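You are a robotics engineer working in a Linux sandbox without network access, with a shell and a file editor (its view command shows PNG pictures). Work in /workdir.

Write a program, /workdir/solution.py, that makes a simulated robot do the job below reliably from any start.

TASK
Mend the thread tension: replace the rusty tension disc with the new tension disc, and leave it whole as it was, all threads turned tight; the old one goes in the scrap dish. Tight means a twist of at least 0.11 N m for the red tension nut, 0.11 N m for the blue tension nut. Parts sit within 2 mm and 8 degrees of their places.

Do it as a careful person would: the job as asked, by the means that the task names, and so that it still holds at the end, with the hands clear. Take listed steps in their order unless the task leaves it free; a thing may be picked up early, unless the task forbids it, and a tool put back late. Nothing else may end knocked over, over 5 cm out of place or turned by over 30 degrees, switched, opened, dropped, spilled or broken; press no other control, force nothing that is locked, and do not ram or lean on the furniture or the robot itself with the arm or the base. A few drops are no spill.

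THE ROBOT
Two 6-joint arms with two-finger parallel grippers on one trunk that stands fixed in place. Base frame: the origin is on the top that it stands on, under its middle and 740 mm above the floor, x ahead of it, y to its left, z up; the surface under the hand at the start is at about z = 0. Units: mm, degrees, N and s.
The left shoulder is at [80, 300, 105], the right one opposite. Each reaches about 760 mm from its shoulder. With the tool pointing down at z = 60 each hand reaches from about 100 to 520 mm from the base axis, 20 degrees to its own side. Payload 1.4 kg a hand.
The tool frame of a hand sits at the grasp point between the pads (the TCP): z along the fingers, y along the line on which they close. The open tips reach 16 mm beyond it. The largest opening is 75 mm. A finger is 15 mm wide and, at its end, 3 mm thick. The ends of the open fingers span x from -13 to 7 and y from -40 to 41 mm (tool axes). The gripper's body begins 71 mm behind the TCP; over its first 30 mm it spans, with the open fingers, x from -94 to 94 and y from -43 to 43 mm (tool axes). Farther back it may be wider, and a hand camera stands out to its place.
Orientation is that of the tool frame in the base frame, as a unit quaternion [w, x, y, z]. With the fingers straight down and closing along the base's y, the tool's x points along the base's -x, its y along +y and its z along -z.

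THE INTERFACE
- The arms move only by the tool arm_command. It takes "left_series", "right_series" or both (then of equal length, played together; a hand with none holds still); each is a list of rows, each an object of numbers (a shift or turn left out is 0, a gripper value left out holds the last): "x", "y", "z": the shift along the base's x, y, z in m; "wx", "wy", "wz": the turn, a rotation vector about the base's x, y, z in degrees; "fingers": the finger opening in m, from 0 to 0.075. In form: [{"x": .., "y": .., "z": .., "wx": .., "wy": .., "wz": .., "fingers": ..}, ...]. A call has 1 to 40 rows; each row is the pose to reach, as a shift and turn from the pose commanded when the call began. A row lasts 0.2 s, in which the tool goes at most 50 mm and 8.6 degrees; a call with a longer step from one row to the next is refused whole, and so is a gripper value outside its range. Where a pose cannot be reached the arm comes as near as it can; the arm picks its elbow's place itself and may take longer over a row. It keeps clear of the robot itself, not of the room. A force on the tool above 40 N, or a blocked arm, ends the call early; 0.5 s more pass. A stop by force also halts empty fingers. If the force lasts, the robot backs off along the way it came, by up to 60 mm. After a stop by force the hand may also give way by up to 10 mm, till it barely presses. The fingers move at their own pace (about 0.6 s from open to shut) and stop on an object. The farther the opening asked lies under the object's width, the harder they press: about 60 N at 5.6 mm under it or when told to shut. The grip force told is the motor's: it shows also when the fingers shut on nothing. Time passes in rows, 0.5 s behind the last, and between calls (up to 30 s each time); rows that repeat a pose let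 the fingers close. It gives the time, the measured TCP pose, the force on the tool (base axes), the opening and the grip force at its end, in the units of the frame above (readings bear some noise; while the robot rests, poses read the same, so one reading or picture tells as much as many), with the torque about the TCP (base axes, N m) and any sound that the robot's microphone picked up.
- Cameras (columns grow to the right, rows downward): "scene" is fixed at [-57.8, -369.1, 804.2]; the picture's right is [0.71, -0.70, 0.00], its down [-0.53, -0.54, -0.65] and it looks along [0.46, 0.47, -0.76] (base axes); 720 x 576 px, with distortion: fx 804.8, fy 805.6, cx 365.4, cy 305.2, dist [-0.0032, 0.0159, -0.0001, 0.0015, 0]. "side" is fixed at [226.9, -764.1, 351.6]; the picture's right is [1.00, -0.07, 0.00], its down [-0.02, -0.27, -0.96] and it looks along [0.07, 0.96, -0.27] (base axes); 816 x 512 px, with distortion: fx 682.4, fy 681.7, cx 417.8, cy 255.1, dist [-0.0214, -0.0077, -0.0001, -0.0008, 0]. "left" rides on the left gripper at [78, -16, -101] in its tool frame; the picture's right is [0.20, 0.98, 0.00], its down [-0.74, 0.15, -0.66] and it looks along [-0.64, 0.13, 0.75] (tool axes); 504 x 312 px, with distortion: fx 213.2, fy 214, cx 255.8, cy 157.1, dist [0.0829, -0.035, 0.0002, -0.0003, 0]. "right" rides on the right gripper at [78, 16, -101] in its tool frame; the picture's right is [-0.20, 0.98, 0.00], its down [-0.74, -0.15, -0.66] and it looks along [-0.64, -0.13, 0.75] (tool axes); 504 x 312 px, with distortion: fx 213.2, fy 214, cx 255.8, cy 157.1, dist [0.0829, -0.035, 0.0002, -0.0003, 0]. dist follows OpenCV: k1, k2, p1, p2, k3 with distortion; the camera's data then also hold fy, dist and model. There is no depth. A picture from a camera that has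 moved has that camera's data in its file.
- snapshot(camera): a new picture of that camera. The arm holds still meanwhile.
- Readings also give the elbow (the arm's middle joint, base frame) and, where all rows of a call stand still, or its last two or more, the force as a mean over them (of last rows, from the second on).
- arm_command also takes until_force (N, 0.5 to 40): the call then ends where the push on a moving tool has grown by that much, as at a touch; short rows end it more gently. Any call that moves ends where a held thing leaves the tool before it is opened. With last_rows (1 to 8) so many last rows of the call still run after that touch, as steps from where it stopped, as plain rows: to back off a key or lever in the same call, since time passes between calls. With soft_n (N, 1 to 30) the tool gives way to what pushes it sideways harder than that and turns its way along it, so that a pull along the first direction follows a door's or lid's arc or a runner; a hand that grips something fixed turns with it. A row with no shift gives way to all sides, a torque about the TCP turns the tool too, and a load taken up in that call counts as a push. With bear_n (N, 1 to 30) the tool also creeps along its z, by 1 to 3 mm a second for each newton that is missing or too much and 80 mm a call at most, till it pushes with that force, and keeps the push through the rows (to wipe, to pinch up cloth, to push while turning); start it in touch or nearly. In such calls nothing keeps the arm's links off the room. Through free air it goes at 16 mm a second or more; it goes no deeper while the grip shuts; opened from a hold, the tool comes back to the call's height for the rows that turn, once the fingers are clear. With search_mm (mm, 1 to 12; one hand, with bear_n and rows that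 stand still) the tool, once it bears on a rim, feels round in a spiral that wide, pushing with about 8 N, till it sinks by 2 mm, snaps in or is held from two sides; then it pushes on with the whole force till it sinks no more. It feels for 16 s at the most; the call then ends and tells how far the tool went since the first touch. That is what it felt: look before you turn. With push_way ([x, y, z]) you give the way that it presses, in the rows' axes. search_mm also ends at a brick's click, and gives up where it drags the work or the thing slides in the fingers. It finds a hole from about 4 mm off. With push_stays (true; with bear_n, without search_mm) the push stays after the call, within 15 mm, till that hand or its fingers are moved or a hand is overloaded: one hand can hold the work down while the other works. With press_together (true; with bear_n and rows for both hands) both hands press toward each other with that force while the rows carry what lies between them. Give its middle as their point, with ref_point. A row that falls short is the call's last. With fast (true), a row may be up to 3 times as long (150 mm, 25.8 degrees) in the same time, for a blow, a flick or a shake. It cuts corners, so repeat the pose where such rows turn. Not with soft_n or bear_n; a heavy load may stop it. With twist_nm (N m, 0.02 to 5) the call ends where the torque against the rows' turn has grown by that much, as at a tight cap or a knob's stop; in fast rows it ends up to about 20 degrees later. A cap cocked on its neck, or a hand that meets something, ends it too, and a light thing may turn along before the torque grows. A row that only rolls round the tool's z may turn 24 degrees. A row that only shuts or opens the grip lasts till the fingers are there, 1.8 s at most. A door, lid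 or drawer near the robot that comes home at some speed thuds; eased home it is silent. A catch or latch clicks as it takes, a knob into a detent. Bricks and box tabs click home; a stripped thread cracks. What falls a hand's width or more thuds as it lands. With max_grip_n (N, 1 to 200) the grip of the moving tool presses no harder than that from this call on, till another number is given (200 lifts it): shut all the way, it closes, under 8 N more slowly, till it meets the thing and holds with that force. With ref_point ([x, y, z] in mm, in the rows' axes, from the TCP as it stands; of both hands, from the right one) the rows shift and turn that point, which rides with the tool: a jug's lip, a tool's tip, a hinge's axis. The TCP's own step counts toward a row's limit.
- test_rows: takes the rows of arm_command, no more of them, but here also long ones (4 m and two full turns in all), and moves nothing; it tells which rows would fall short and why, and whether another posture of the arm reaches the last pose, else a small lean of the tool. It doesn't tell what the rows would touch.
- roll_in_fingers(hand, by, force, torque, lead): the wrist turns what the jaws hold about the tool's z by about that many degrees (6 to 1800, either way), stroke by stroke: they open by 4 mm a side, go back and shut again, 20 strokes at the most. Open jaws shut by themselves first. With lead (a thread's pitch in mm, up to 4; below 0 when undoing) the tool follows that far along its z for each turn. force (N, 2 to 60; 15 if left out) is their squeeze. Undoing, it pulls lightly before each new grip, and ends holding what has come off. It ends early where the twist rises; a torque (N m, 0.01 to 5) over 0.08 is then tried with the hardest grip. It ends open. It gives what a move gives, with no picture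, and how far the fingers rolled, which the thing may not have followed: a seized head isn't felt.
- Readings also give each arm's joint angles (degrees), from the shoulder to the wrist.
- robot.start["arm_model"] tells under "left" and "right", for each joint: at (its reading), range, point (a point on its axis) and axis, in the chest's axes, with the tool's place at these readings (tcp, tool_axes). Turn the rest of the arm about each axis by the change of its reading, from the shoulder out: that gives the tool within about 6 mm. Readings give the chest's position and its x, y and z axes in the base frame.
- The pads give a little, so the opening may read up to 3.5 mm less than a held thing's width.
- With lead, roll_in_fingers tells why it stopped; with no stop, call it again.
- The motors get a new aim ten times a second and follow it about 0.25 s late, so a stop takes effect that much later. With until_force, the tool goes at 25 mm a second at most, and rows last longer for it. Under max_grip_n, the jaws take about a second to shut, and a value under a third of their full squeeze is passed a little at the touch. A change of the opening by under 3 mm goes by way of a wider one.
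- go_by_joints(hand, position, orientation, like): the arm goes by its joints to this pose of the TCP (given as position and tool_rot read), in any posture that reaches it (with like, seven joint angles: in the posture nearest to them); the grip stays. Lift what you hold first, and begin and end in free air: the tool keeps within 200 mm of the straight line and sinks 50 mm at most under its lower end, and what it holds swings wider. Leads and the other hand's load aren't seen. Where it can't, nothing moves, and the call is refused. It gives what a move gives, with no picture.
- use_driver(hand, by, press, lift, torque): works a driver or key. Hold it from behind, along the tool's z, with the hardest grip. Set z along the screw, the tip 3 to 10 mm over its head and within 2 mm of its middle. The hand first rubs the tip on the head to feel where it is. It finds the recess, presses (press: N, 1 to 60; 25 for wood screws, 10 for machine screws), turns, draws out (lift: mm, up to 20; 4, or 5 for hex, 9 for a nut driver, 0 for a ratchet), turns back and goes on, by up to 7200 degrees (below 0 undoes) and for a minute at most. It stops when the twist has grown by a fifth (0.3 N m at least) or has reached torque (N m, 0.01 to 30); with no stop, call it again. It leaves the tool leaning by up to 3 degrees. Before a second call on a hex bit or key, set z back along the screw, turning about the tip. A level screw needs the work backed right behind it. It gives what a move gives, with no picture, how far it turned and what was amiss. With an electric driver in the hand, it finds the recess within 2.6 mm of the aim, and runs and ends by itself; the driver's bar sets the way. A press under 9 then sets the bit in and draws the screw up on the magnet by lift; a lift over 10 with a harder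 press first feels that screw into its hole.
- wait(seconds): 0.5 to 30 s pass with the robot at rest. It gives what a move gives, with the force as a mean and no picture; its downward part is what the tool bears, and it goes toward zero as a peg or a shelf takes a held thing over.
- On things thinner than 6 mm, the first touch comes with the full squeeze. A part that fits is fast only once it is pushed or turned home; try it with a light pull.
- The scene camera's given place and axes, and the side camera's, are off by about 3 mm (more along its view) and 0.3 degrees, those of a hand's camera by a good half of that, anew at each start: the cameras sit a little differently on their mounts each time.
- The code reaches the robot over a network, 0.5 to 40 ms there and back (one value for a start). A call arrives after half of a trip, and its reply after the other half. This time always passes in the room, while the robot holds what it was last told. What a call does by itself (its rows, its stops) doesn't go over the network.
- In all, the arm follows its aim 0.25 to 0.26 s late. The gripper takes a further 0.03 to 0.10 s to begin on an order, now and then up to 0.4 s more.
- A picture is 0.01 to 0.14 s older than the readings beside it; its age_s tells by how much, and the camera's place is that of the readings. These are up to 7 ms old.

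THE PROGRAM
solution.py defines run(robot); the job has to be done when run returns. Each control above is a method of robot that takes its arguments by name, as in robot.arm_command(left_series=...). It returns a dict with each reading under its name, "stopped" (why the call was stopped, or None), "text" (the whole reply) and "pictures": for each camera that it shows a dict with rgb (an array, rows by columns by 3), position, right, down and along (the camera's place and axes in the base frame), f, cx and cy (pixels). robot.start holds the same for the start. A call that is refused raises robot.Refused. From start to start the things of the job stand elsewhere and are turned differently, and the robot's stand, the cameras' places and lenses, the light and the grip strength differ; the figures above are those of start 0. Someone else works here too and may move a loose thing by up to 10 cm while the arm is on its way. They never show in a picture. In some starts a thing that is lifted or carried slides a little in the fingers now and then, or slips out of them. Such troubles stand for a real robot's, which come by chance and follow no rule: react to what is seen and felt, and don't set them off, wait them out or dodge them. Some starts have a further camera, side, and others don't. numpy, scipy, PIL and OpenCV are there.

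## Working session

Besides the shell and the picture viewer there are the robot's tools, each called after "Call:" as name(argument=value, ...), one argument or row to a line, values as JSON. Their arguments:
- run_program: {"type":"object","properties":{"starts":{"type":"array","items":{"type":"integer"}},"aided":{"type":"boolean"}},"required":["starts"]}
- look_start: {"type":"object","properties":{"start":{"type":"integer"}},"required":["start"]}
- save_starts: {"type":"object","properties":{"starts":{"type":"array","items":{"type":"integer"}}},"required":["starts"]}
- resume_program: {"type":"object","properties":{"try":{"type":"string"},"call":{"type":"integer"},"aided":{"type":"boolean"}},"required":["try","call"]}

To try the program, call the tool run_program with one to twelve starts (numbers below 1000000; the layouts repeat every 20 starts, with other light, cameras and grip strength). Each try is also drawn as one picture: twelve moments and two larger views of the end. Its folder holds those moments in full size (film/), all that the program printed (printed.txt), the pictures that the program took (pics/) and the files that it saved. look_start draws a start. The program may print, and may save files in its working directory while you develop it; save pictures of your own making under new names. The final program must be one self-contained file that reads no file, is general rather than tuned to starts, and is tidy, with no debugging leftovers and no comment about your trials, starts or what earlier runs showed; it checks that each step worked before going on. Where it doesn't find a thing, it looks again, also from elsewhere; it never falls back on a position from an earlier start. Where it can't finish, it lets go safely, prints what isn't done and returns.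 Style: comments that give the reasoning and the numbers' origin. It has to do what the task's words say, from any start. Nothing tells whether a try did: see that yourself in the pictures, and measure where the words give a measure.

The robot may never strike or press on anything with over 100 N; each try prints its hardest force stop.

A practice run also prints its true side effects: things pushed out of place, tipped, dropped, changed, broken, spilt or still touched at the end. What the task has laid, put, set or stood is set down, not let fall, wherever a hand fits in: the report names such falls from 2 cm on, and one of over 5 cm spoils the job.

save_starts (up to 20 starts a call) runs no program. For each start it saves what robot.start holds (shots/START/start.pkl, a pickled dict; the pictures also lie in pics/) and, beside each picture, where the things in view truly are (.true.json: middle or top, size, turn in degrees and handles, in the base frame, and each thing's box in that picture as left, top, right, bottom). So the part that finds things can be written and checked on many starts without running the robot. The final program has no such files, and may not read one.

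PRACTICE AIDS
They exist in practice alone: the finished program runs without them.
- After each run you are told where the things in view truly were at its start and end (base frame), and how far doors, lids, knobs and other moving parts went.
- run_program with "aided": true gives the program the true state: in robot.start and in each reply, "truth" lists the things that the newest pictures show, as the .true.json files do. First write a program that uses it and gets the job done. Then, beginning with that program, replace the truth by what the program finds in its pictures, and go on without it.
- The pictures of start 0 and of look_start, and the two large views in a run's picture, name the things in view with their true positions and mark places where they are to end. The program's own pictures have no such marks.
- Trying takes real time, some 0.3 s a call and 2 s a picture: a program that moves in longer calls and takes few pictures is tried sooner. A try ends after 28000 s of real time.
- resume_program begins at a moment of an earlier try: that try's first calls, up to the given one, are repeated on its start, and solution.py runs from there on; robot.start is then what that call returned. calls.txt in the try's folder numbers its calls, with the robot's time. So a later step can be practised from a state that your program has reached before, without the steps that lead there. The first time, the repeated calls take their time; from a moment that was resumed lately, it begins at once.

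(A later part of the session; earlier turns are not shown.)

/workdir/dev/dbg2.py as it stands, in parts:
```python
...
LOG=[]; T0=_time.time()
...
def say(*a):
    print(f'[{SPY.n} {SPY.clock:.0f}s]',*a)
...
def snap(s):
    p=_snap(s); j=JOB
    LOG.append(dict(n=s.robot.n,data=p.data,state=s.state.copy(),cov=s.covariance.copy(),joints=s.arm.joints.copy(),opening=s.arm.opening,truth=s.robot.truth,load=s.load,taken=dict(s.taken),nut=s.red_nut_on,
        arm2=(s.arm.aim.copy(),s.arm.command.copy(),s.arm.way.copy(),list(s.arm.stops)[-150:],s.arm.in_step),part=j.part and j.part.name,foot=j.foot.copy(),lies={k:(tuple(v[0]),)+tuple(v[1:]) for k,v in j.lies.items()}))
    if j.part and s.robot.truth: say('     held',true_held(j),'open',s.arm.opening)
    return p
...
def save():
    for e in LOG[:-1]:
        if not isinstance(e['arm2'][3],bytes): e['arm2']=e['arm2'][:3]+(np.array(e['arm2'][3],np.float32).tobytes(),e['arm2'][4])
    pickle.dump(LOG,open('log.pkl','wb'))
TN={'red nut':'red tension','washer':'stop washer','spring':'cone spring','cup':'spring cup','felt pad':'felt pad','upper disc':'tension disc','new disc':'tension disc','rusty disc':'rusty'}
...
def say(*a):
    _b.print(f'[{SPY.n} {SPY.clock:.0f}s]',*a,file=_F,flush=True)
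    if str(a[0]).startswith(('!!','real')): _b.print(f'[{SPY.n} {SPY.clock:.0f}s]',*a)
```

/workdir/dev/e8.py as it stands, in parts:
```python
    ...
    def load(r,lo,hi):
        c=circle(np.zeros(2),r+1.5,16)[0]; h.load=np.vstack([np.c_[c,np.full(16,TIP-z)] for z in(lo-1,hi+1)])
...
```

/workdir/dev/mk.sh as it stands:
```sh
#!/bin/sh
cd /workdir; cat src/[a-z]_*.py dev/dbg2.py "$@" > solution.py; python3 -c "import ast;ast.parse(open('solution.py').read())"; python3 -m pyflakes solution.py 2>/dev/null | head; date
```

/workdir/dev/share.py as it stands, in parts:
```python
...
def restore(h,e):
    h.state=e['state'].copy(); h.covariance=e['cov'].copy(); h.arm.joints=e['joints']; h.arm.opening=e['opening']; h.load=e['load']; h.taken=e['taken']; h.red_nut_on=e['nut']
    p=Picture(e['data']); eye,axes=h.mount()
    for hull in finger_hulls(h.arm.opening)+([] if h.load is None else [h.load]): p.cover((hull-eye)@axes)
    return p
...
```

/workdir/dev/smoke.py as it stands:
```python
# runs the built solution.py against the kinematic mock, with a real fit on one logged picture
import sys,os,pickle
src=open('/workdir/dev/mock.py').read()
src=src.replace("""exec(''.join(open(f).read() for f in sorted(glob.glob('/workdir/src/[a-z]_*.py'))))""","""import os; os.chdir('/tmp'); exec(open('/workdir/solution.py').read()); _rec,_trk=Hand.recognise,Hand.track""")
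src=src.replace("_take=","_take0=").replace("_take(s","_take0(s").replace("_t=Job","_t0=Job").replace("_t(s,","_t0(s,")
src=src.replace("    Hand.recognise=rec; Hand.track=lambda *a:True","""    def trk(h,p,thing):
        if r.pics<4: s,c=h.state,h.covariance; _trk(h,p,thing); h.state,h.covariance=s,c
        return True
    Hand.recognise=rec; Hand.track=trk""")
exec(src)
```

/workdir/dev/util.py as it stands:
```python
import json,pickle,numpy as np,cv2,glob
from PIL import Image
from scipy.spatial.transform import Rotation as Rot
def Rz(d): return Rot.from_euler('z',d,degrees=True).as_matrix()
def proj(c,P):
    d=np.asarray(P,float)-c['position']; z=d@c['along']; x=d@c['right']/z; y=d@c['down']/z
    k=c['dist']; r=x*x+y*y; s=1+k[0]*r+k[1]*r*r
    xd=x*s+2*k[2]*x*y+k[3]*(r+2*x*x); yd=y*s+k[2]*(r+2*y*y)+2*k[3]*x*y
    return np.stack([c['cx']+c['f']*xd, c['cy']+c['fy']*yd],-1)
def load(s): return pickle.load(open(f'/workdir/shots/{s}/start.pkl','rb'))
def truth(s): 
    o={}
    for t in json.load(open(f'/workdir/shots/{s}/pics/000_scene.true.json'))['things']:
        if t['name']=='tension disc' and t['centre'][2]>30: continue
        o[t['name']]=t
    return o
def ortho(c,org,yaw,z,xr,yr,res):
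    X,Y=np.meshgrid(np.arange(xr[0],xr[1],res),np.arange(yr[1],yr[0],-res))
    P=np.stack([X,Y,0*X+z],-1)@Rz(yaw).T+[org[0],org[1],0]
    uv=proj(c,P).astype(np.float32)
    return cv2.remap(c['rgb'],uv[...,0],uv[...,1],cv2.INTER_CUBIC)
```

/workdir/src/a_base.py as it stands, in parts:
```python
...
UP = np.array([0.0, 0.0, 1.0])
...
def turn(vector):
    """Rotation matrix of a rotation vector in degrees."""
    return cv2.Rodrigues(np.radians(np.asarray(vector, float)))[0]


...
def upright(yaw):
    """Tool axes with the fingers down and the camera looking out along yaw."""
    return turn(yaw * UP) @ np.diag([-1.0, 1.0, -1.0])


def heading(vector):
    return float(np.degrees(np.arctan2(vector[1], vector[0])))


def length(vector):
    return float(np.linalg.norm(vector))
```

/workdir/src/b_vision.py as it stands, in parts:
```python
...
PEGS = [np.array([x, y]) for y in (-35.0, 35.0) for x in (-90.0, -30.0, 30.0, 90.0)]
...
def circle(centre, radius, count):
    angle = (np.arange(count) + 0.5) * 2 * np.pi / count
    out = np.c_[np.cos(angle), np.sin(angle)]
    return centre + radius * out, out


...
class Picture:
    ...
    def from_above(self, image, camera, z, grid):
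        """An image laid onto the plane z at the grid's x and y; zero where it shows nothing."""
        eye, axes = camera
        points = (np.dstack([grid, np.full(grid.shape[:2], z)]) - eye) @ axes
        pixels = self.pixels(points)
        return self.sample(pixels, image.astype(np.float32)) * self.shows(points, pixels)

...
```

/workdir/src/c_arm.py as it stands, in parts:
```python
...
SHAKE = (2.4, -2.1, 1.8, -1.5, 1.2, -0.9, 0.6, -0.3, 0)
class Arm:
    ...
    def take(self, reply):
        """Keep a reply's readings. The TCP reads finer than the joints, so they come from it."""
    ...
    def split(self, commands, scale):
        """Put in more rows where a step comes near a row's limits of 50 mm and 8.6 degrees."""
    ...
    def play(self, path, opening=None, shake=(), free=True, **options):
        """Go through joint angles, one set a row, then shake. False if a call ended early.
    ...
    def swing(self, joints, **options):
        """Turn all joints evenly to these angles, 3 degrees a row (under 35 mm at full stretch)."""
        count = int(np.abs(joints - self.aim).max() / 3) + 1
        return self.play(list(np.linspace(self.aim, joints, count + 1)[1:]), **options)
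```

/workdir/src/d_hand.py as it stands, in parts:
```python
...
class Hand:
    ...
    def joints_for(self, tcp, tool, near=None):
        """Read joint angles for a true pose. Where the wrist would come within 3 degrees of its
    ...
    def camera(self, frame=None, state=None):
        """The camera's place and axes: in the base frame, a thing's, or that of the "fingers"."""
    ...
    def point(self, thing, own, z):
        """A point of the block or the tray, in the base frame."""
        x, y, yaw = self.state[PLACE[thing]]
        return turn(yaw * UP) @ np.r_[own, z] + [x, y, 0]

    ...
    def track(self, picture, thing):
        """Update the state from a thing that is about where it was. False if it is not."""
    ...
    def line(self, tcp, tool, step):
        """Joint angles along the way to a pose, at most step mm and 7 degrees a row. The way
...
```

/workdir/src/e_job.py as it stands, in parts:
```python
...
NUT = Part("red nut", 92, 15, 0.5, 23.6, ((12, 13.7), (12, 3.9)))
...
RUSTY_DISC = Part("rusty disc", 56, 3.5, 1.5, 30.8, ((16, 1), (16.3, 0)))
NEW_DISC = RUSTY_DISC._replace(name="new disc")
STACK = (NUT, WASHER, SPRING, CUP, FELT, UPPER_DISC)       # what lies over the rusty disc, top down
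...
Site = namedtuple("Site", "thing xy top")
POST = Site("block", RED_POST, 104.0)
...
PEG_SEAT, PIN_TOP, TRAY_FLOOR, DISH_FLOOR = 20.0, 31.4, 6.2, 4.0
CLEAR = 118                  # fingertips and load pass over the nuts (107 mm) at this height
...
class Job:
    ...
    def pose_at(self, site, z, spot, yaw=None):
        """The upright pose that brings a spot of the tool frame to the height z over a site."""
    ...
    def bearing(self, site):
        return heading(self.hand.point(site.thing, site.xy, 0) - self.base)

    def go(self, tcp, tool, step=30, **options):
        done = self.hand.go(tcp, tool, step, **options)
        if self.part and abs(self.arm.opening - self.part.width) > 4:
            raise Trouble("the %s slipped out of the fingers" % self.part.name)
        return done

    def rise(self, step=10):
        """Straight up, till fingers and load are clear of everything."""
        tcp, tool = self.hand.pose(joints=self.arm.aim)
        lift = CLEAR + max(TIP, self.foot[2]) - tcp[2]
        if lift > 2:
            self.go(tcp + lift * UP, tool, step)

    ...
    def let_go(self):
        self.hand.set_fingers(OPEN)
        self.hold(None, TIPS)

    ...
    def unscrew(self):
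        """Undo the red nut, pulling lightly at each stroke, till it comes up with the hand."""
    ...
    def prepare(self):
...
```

View /tmp/v.png

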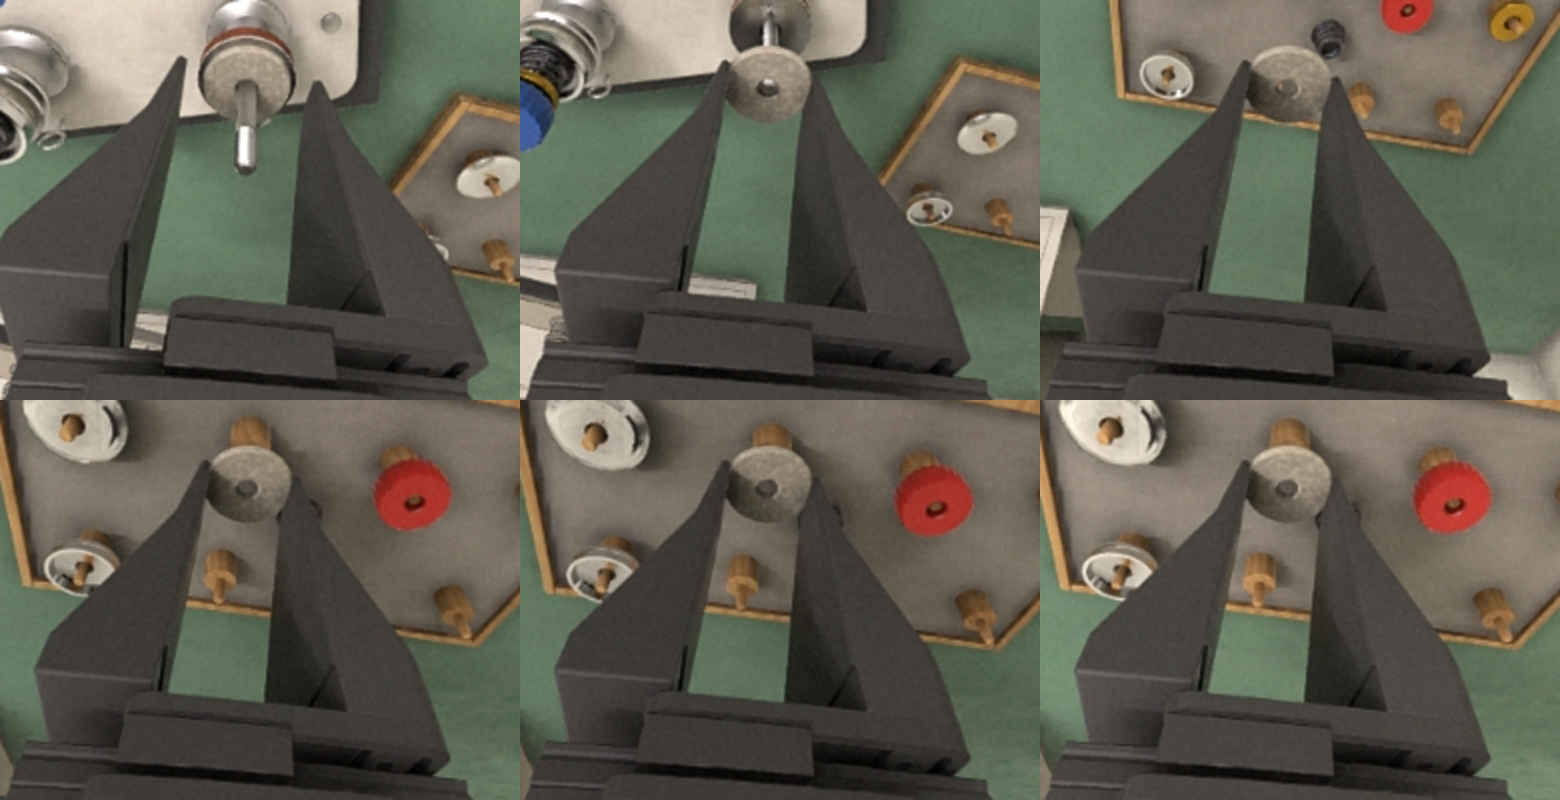

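```bash
cd /workdir && cat dev/share.py | head -40; cat > dev/dropset.py <<'EOF'
import pickle,glob,numpy as np
def entries():
    out=[]
    for d in ['runs/027_start2']+sorted(glob.glob('/workdir/runs/028_start*')):
        d=d if d.startswith('/') else '/workdir/'+d
        try: L=pickle.load(open(d+'/log.pkl','rb'))
        except Exception as e: continue
        out+=[(d.split('/')[-1],i,e) for i,e in enumerate(L) if 'tag' in e]
    return out
if __name__=='__main__':
    for d,i,e in entries():
        if e['tag'][1]=='above': t=e['true']; print(d,i,e['tag'][0],np.round(t['centre']),t['foot_top_z'],t['tilt'])
    print(t)
EOF
python3 dev/dropset.py
```

```text
import sys,pickle,numpy as np,cv2
sys.path.insert(0,'/workdir/dev')
src=''.join(open(f).read() for f in sorted(__import__('glob').glob('/workdir/src/[a-d]_*.py')))
exec(src)
from util import load
class R: pass
def mk(start):
    r=R(); r.start=load(start%20); return Hand(r)
def restore(h,e):
    h.state=e['state'].copy(); h.covariance=e['cov'].copy(); h.arm.joints=e['joints']; h.arm.opening=e['opening']; h.load=e['load']; h.taken=e['taken']; h.red_nut_on=e['nut']
    p=Picture(e['data']); eye,axes=h.mount()
    for hull in finger_hulls(h.arm.opening)+([] if h.load is None else [h.load]): p.cover((hull-eye)@axes)
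    return p
def draw(h,p,thing,name,sc=3):
    cam=h.camera(thing); o=h.outlines(thing,cam[0])
    seen,edges,normals,steps=p.edges(o,cam,2,thing!='fingers')
    px=p.pixels((o.points-cam[0])@cam[1]); gap=((edges-px)*normals).sum(1)
    im=cv2.resize(p.data['rgb'][...,::-1].copy(),None,fx=sc,fy=sc,interpolation=cv2.INTER_CUBIC)
    for q,s,st,g in zip(px,seen,steps,gap):
        if s: cv2.circle(im,tuple(int(v) for v in (q+.5)*sc),2,(0,255,0) if st>0 and abs(g)<.8 else (0,255,255) if st>0 else (0,0,255),-1)
    cv2.imwrite(name,im)
    for k in np.unique(o.kinds):
        m=seen&(o.kinds==k); print(k,m.sum(),(m&(steps>0)).sum(),(m&(steps>0)&(abs(gap)<.8)).sum(),'mean gap %.2f'%np.median(gap[m&(steps>0)]) if (m&(steps>0)).any() else '')
if __name__=='__main__':
    L=pickle.load(open(sys.argv[1]+'/log.pkl','rb')); h=mk(int(sys.argv[1].split('start')[-1]))
    e=[e for e in L if e['n']==int(sys.argv[2])][0]
    p=restore(h,e); print(h.track(p,sys.argv[3])); draw(h,p,sys.argv[3],'/tmp/v.png')
027_start2 9 red nut [271. 444.  19.] [1.0, 36.0] 90
027_start2 15 washer [329. 276.   8.] [6.0, 10.0] 0
027_start2 21 spring [361. 346.  21.] [9.0, 33.0] 13
027_start2 31 cup [366. 163.   4.] [0.0, 7.0] 0
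027_start2 36 felt pad [352. 314.   8.] [6.0, 10.0] 180
027_start2 43 upper disc [292. 342.  22.] [20.0, 24.0] 0
027_start2 55 new disc [290. 107.  32.] [30.0, 34.0] 0
028_start0 18 red nut [317. 359.  14.] [6.0, 21.0] 0
028_start0 25 washer [357. 273.  22.] [20.0, 24.0] 0
028_start0 32 spring [357. 333.  21.] [12.0, 31.0] 4
028_start0 42 cup [367. 216.  20.] [6.0, 35.0] 66
028_start0 48 felt pad [337. 243.   8.] [6.0, 10.0] 0
028_start0 55 upper disc [329. 196.  10.] [5.0, 14.0] 9
028_start1 11 red nut [295. 146.  28.] [20.0, 35.0] 0
028_start1 17 washer [278.  89.   2.] [0.0, 4.0] 0
028_start1 26 spring [246.  21.  39.] [30.0, 48.0] 0
028_start1 31 cup [288.  83.   7.] [-2.0, 16.0] 15
028_start1 40 felt pad [221. 202.  22.] [20.0, 24.0] 0
028_start1 47 upper disc [218. 261.  22.] [20.0, 24.0] 0
028_start1 59 new disc [206. -13.  46.] [24.0, 67.0] 115
028_start13 9 red nut [301. 206.  28.] [20.0, 35.0] 0
028_start13 15 washer [279. 376.  16.] [2.0, 30.0] 65
028_start13 22 spring [294. 267.  21.] [10.0, 33.0] 14
028_start13 28 cup [270. 134.  30.] [22.0, 39.0] 160
028_start13 35 felt pad [212. 377.  30.] [13.0, 47.0] 56
028_start13 42 upper disc [255. 178.  11.] [4.0, 17.0] 14
028_start13 53 new disc [250.  81.  58.] [56.0, 60.0] 180
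028_start3 10 red nut [249. 393.  28.] [20.0, 35.0] 0
028_start3 18 washer [196. 242.   8.] [6.0, 10.0] 180
028_start3 24 spring [208. 144.   9.] [0.0, 18.0] 0
028_start3 30 cup [232. 249.  10.] [6.0, 13.0] 180
028_start3 37 felt pad [167. 423.  11.] [5.0, 17.0] 168
028_start3 44 upper disc [165. 335.  21.] [-1.0, 42.0] 65
028_start9 9 red nut [295. 386.  28.] [20.0, 35.0] 0
028_start9 15 washer [490. 208.  10.] [-3.0, 24.0] 90
028_start9 21 spring [377. 149.   8.] [-6.0, 23.0] 101
028_start9 27 cup [266. 188.   4.] [0.0, 7.0] 0
028_start9 34 felt pad [337. 246.   8.] [6.0, 10.0] 0
028_start9 40 upper disc [282. 153.   2.] [0.0, 4.0] 0
{'name': 'tension disc', 'centre': [282.0, 153.0, 2.0], 'size': [33.0, 31.0, 4.0], 'yaw': -147.0, 'tilt': 0, 'foot_top_z': [0.0, 4.0]}
```

```bash
cd /workdir && cat > /tmp/m.py <<'EOF'
import sys; sys.path.insert(0,'dev'); from dropset import *; import cv2
E=[x for x in entries() if x[2]['tag'][1]=='above']
ims=[]
for d,i,e in E:
    im=e['data']['rgb'][110:230,200:330,::-1]; im=cv2.resize(im,None,fx=1.5,fy=1.5,interpolation=cv2.INTER_CUBIC)
    ims.append(im)
E2=[x for x in entries() if x[2]['tag'][1]=='above']
ims=[]
for d,i,e in E:
    im=e['data']['rgb'][70:200,190:330,::-1]; im=cv2.resize(im,None,fx=1.4,fy=1.4,interpolation=cv2.INTER_CUBIC)
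    cv2.putText(im,f"{e['tag'][0]} {e['true']['tilt']}",(2,12),0,.45,(0,255,255),1); ims.append(im)
while len(ims)%8: ims.append(ims[0]*0)
cv2.imwrite('/tmp/v.png',np.vstack([np.hstack(ims[k:k+8]) for k in range(0,len(ims),8)]))
EOF
python3 /tmp/m.py
```

```text
(no output)
```

View /tmp/v.png

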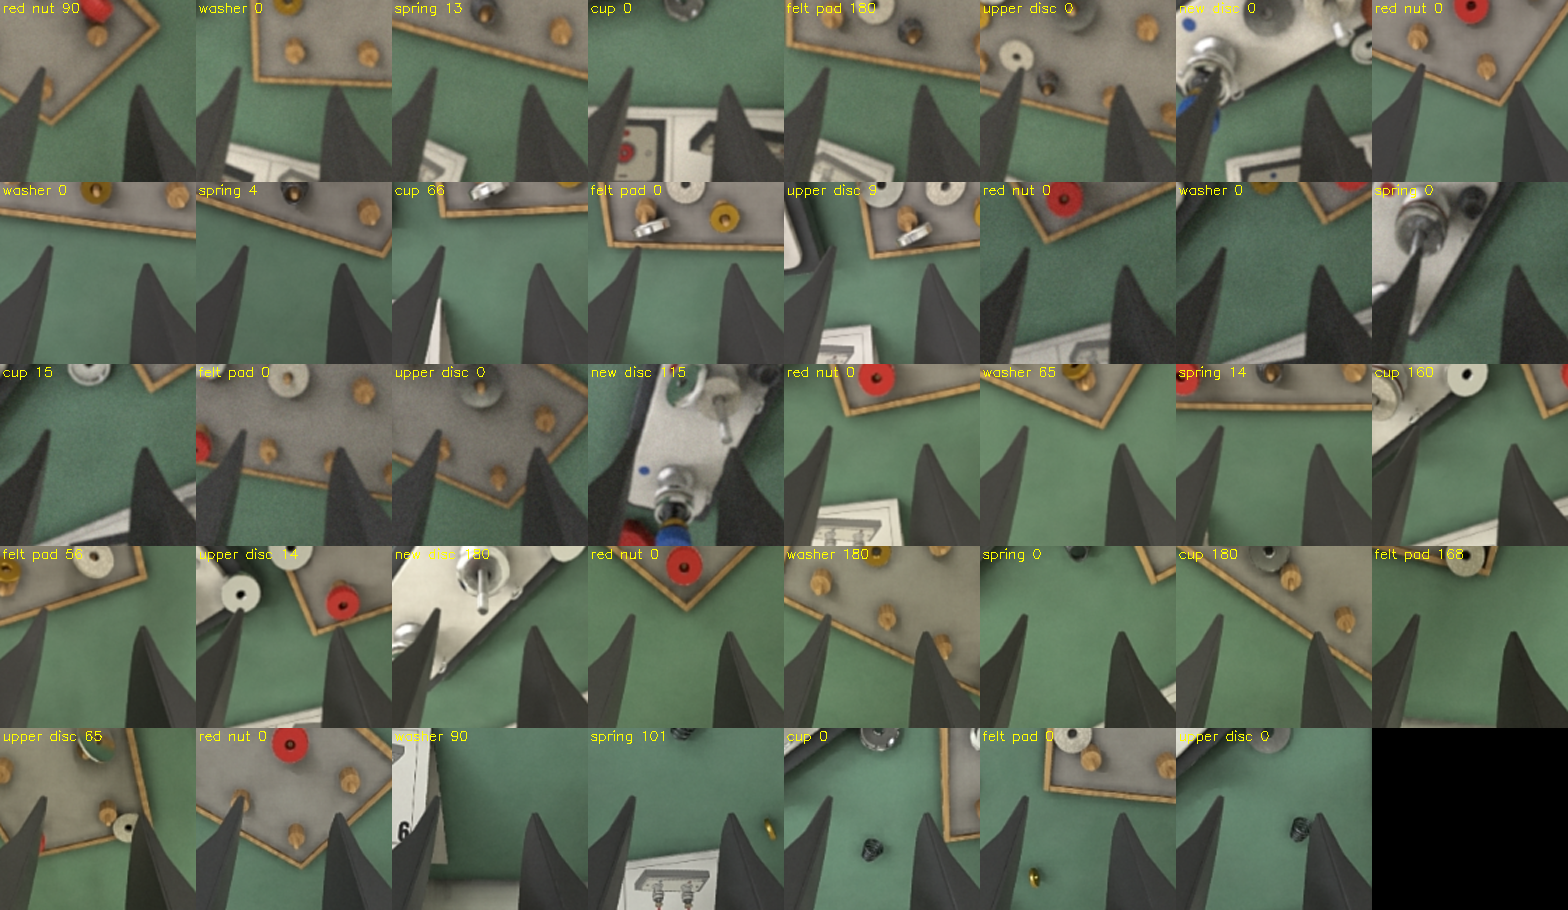

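```bash
cd /workdir && sed -i 's/\[70:200,190:330,::-1\]; im=cv2.resize(im,None,fx=1.4,fy=1.4/[25:120,210:310,::-1]; im=cv2.resize(im,None,fx=1.95,fy=1.95/' /tmp/m.py && python3 /tmp/m.py
```

```text
(no output)
```

View /tmp/v.png

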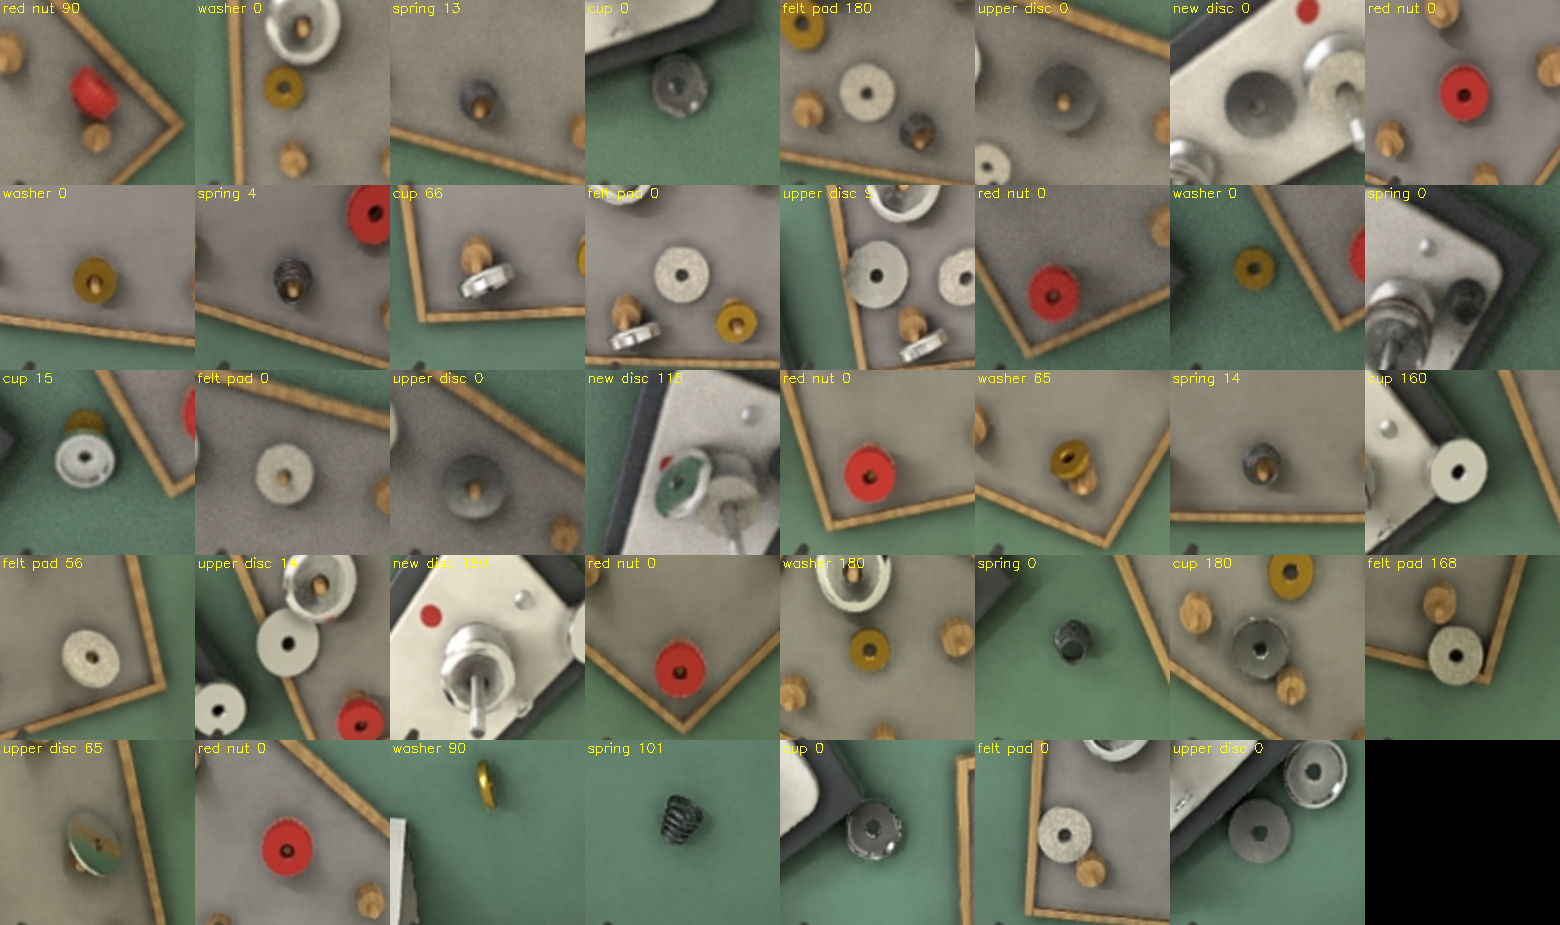

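```bash
cd /workdir && cat > /tmp/m.py <<'EOF'
import sys; sys.path.insert(0,'dev'); from share import *
ims=[]
for run in ['026_start1','026_start38','026_start40','026_start43','026_start44','026_start46','026_start47','026_start54']:
    L=pickle.load(open('runs/'+run+'/log.pkl','rb')); h=mk(int(run.split('start')[-1]))
    g=np.dstack(np.meshgrid(np.arange(700,-60,-2.5),np.arange(800,-400,-2.5),indexing='ij'))
    acc=np.zeros(g.shape[:2]+(3,)); best=np.zeros(g.shape[:2])
    for e in L[:60]:
        p=restore(h,e); cam=h.camera()
        if cam[0][2]<200: continue
        seen=p.from_above(np.ones(p.covered.shape),cam,0,g)
        w=seen/np.linalg.norm(np.dstack([g,0*seen])-cam[0],axis=-1)
        im=np.dstack([p.from_above(p.rgb[...,c],cam,0,g) for c in (2,1,0)])
        m=w>best; acc[m]=im[m]; best[m]=w[m]
    acc=np.clip(acc,0,255).astype(np.uint8)
    for r in (200,300,400): cv2.circle(acc,(int((800-300)/2.5),int((700-60)/2.5)),int(r/2.5),(255,255,0),1)
    ims.append(cv2.resize(acc,None,fx=.8,fy=.8,interpolation=cv2.INTER_AREA))
cv2.imwrite('/tmp/v.png',np.vstack([np.hstack(ims[:4]),np.hstack(ims[4:])]))
print(h.arm.limits, h.arm.points, h.arm.axes)
EOF
python3 /tmp/m.py
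```

```text
[[-148.  173.]
 [ -88.  118.]
 [   2.  175.]
 [ -88.   88.]
 [   2.  178.]
 [-118.  118.]] [[ 59.9 300.   64.2]
 [ 79.9 299.8 105.1]
 [190.5 299.  344.9]
 [442.4 297.1 357.5]
 [481.6 296.8 283.4]
 [442.  296.8 248.2]] [[ 0.          0.         -1.        ]
 [ 0.00759978  0.99997112  0.        ]
 [ 0.00759978  0.99997112  0.        ]
 [ 0.00759978  0.99997112  0.        ]
 [ 0.99996352 -0.00759972 -0.00389986]
 [ 0.00389984  0.00809967  0.99995959]]
```

View /tmp/v.png

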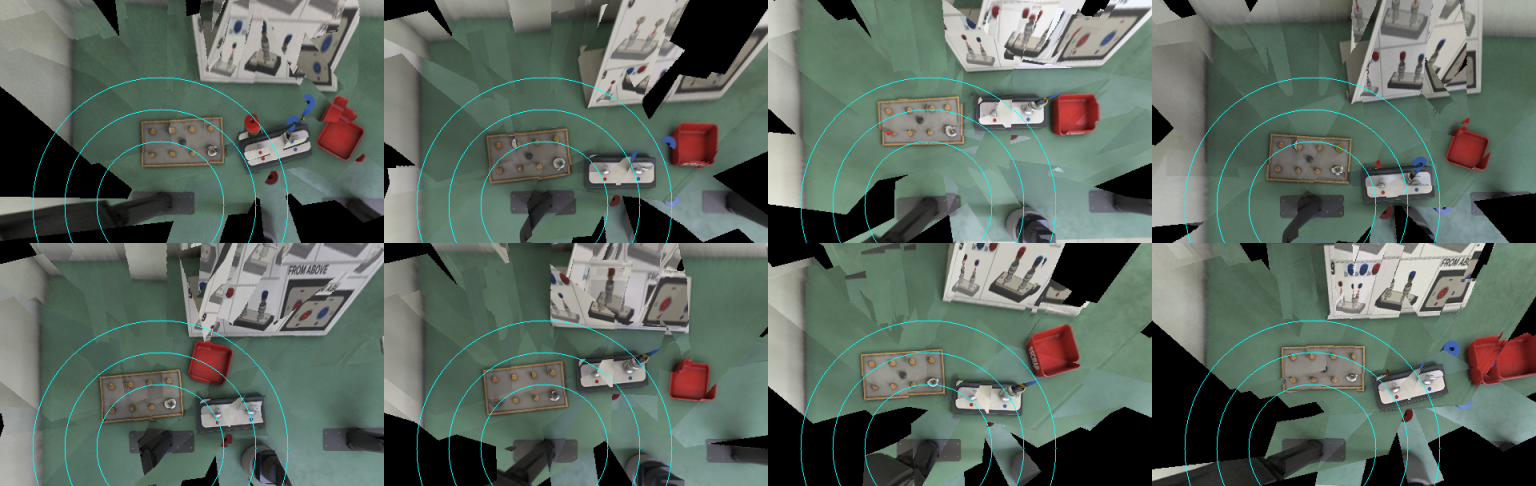

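```bash
cd /workdir && git init -q 2>/dev/null; cp -r src dev/src_029; cat > dev/drop2.py <<'EOF'
# dev only: drop every part somewhere on its way, and photograph it
def drop_run(s):
    hand=s.hand; rng=np.random.default_rng(int(abs(s.robot.start['left_position'][0]*1000+s.robot.start['right_position'][2]*77)))
    s.prepare(); pegs=s.pegs
    T0={t['name']:t for t in s.robot.start['truth'] if t['centre'][2]<30 or 'block' in t['name']}
    seen=[np.array(t['centre']) for t in s.robot.start['truth']]
    def tag(k): LOG[-1]['tag']=(part.name if part else None,k); LOG[-1]['after']=hand.state.copy()
    bt,br=s.bearing(Site('tray',np.zeros(2),0)),s.bearing(POST)
    looks=[hand.joints_for(s.base+turn(b*UP)@[r,0,190],upright(b)) for r,b in((170,bt),(320,bt),(320,br),(170,br))]
    def shot(k):
        p=hand.snap(); ok=[hand.track(p,t) for t in('tray','block')]; tag(k); LOG[-1]['ok']=ok
    def rounds():
        tr=[]
        for k,j in enumerate(looks): s.arm.swing(j,shake=SHAKE); shot(('round',k)); tr+=s.robot.truth
        return tr
    part=None; rounds()
    for i,part in enumerate(STACK+(RUSTY_DISC,NEW_DISC)):
        if part is NUT: s.unscrew()
        elif part is NEW_DISC: s.take(part,Site('tray',PEGS[3],PIN_TOP),PEG_SEAT,2); del hand.taken[3]
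        else: s.take(part,POST,part.foot,part.below)
        site=Site('tray',PEGS[pegs[i%7]],PIN_TOP); s.rise()
        if rng.random()<.35: site=Site('tray',np.array([rng.uniform(-100,20),rng.uniform(110,140)]),0)
        tcp,tool=s.pose_at(site,CLEAR,s.foot); tilt=rng.choice([0,0,30,45])
        if tilt: tool=turn(tilt*turn(s.bearing(site)*UP)@[0,-1,0])@tool; tcp=tcp+10*UP
        path=hand.line(tcp,tool,30)
        k=rng.integers(len(path)//2,len(path)); real=s.robot.r.arm_command
        def ac(left_series,**kw):
            for r in left_series[k:]: r['fingers']=(part.width+6)/1000
            return real(left_series=left_series,**kw)
        s.robot.r.arm_command=ac; s.arm.play(path); del s.robot.r.arm_command
        s.let_go(); s.rise()
        tr=rounds(); name=TN[part.name]
        c=[t for t in tr if t['name'].startswith(name) and all(length(np.array(t['centre'])-c)>3 for c in seen) and not (t['centre'][2]>50)]
        if not c: say('!! ',part.name,'not in view'); continue
        t=c[0]; P=np.array(t['centre']); seen.append(P); LOG[-1]['true']=t
        d=T0['tension disc']; Q=P+hand.point('tray',PEGS[3],0)-np.r_[d['centre'][:2],0]
        say('!! ',part.name,t['foot_top_z'],t['tilt'])
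        r,b=length((Q-s.base)[:2]),heading(Q-s.base); D=np.degrees(np.arcsin(min(120/r,.7)))
        if r>470: continue
        for k,(rr,bb) in enumerate(((r*np.cos(np.radians(D))-20,b-D),(r,b),(r-100,b),(r*np.cos(np.radians(D))-20,b+D))):
            bb=np.clip(bb,-80,45); hand.go(s.base+turn(bb*UP)@[max(rr,140),0,138],upright(bb)); shot(('view',k)); LOG[-1]['true']=t
        save()
Job.steps=lambda s:[('drops',partial(drop_run,s))]
EOF
dev/mk.sh && python3 dev/smoke.py 3 2>&1 | tail -3; dev/mk.sh dev/drop2.py
```

```text
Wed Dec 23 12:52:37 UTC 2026
[274 412s] real 6 in calls 2

3 sim 412 calls 203 pics 71 cpu 6
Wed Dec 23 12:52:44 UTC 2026
```

```bash
cd /workdir && rm -rf .git
```

```text
(no output)
```

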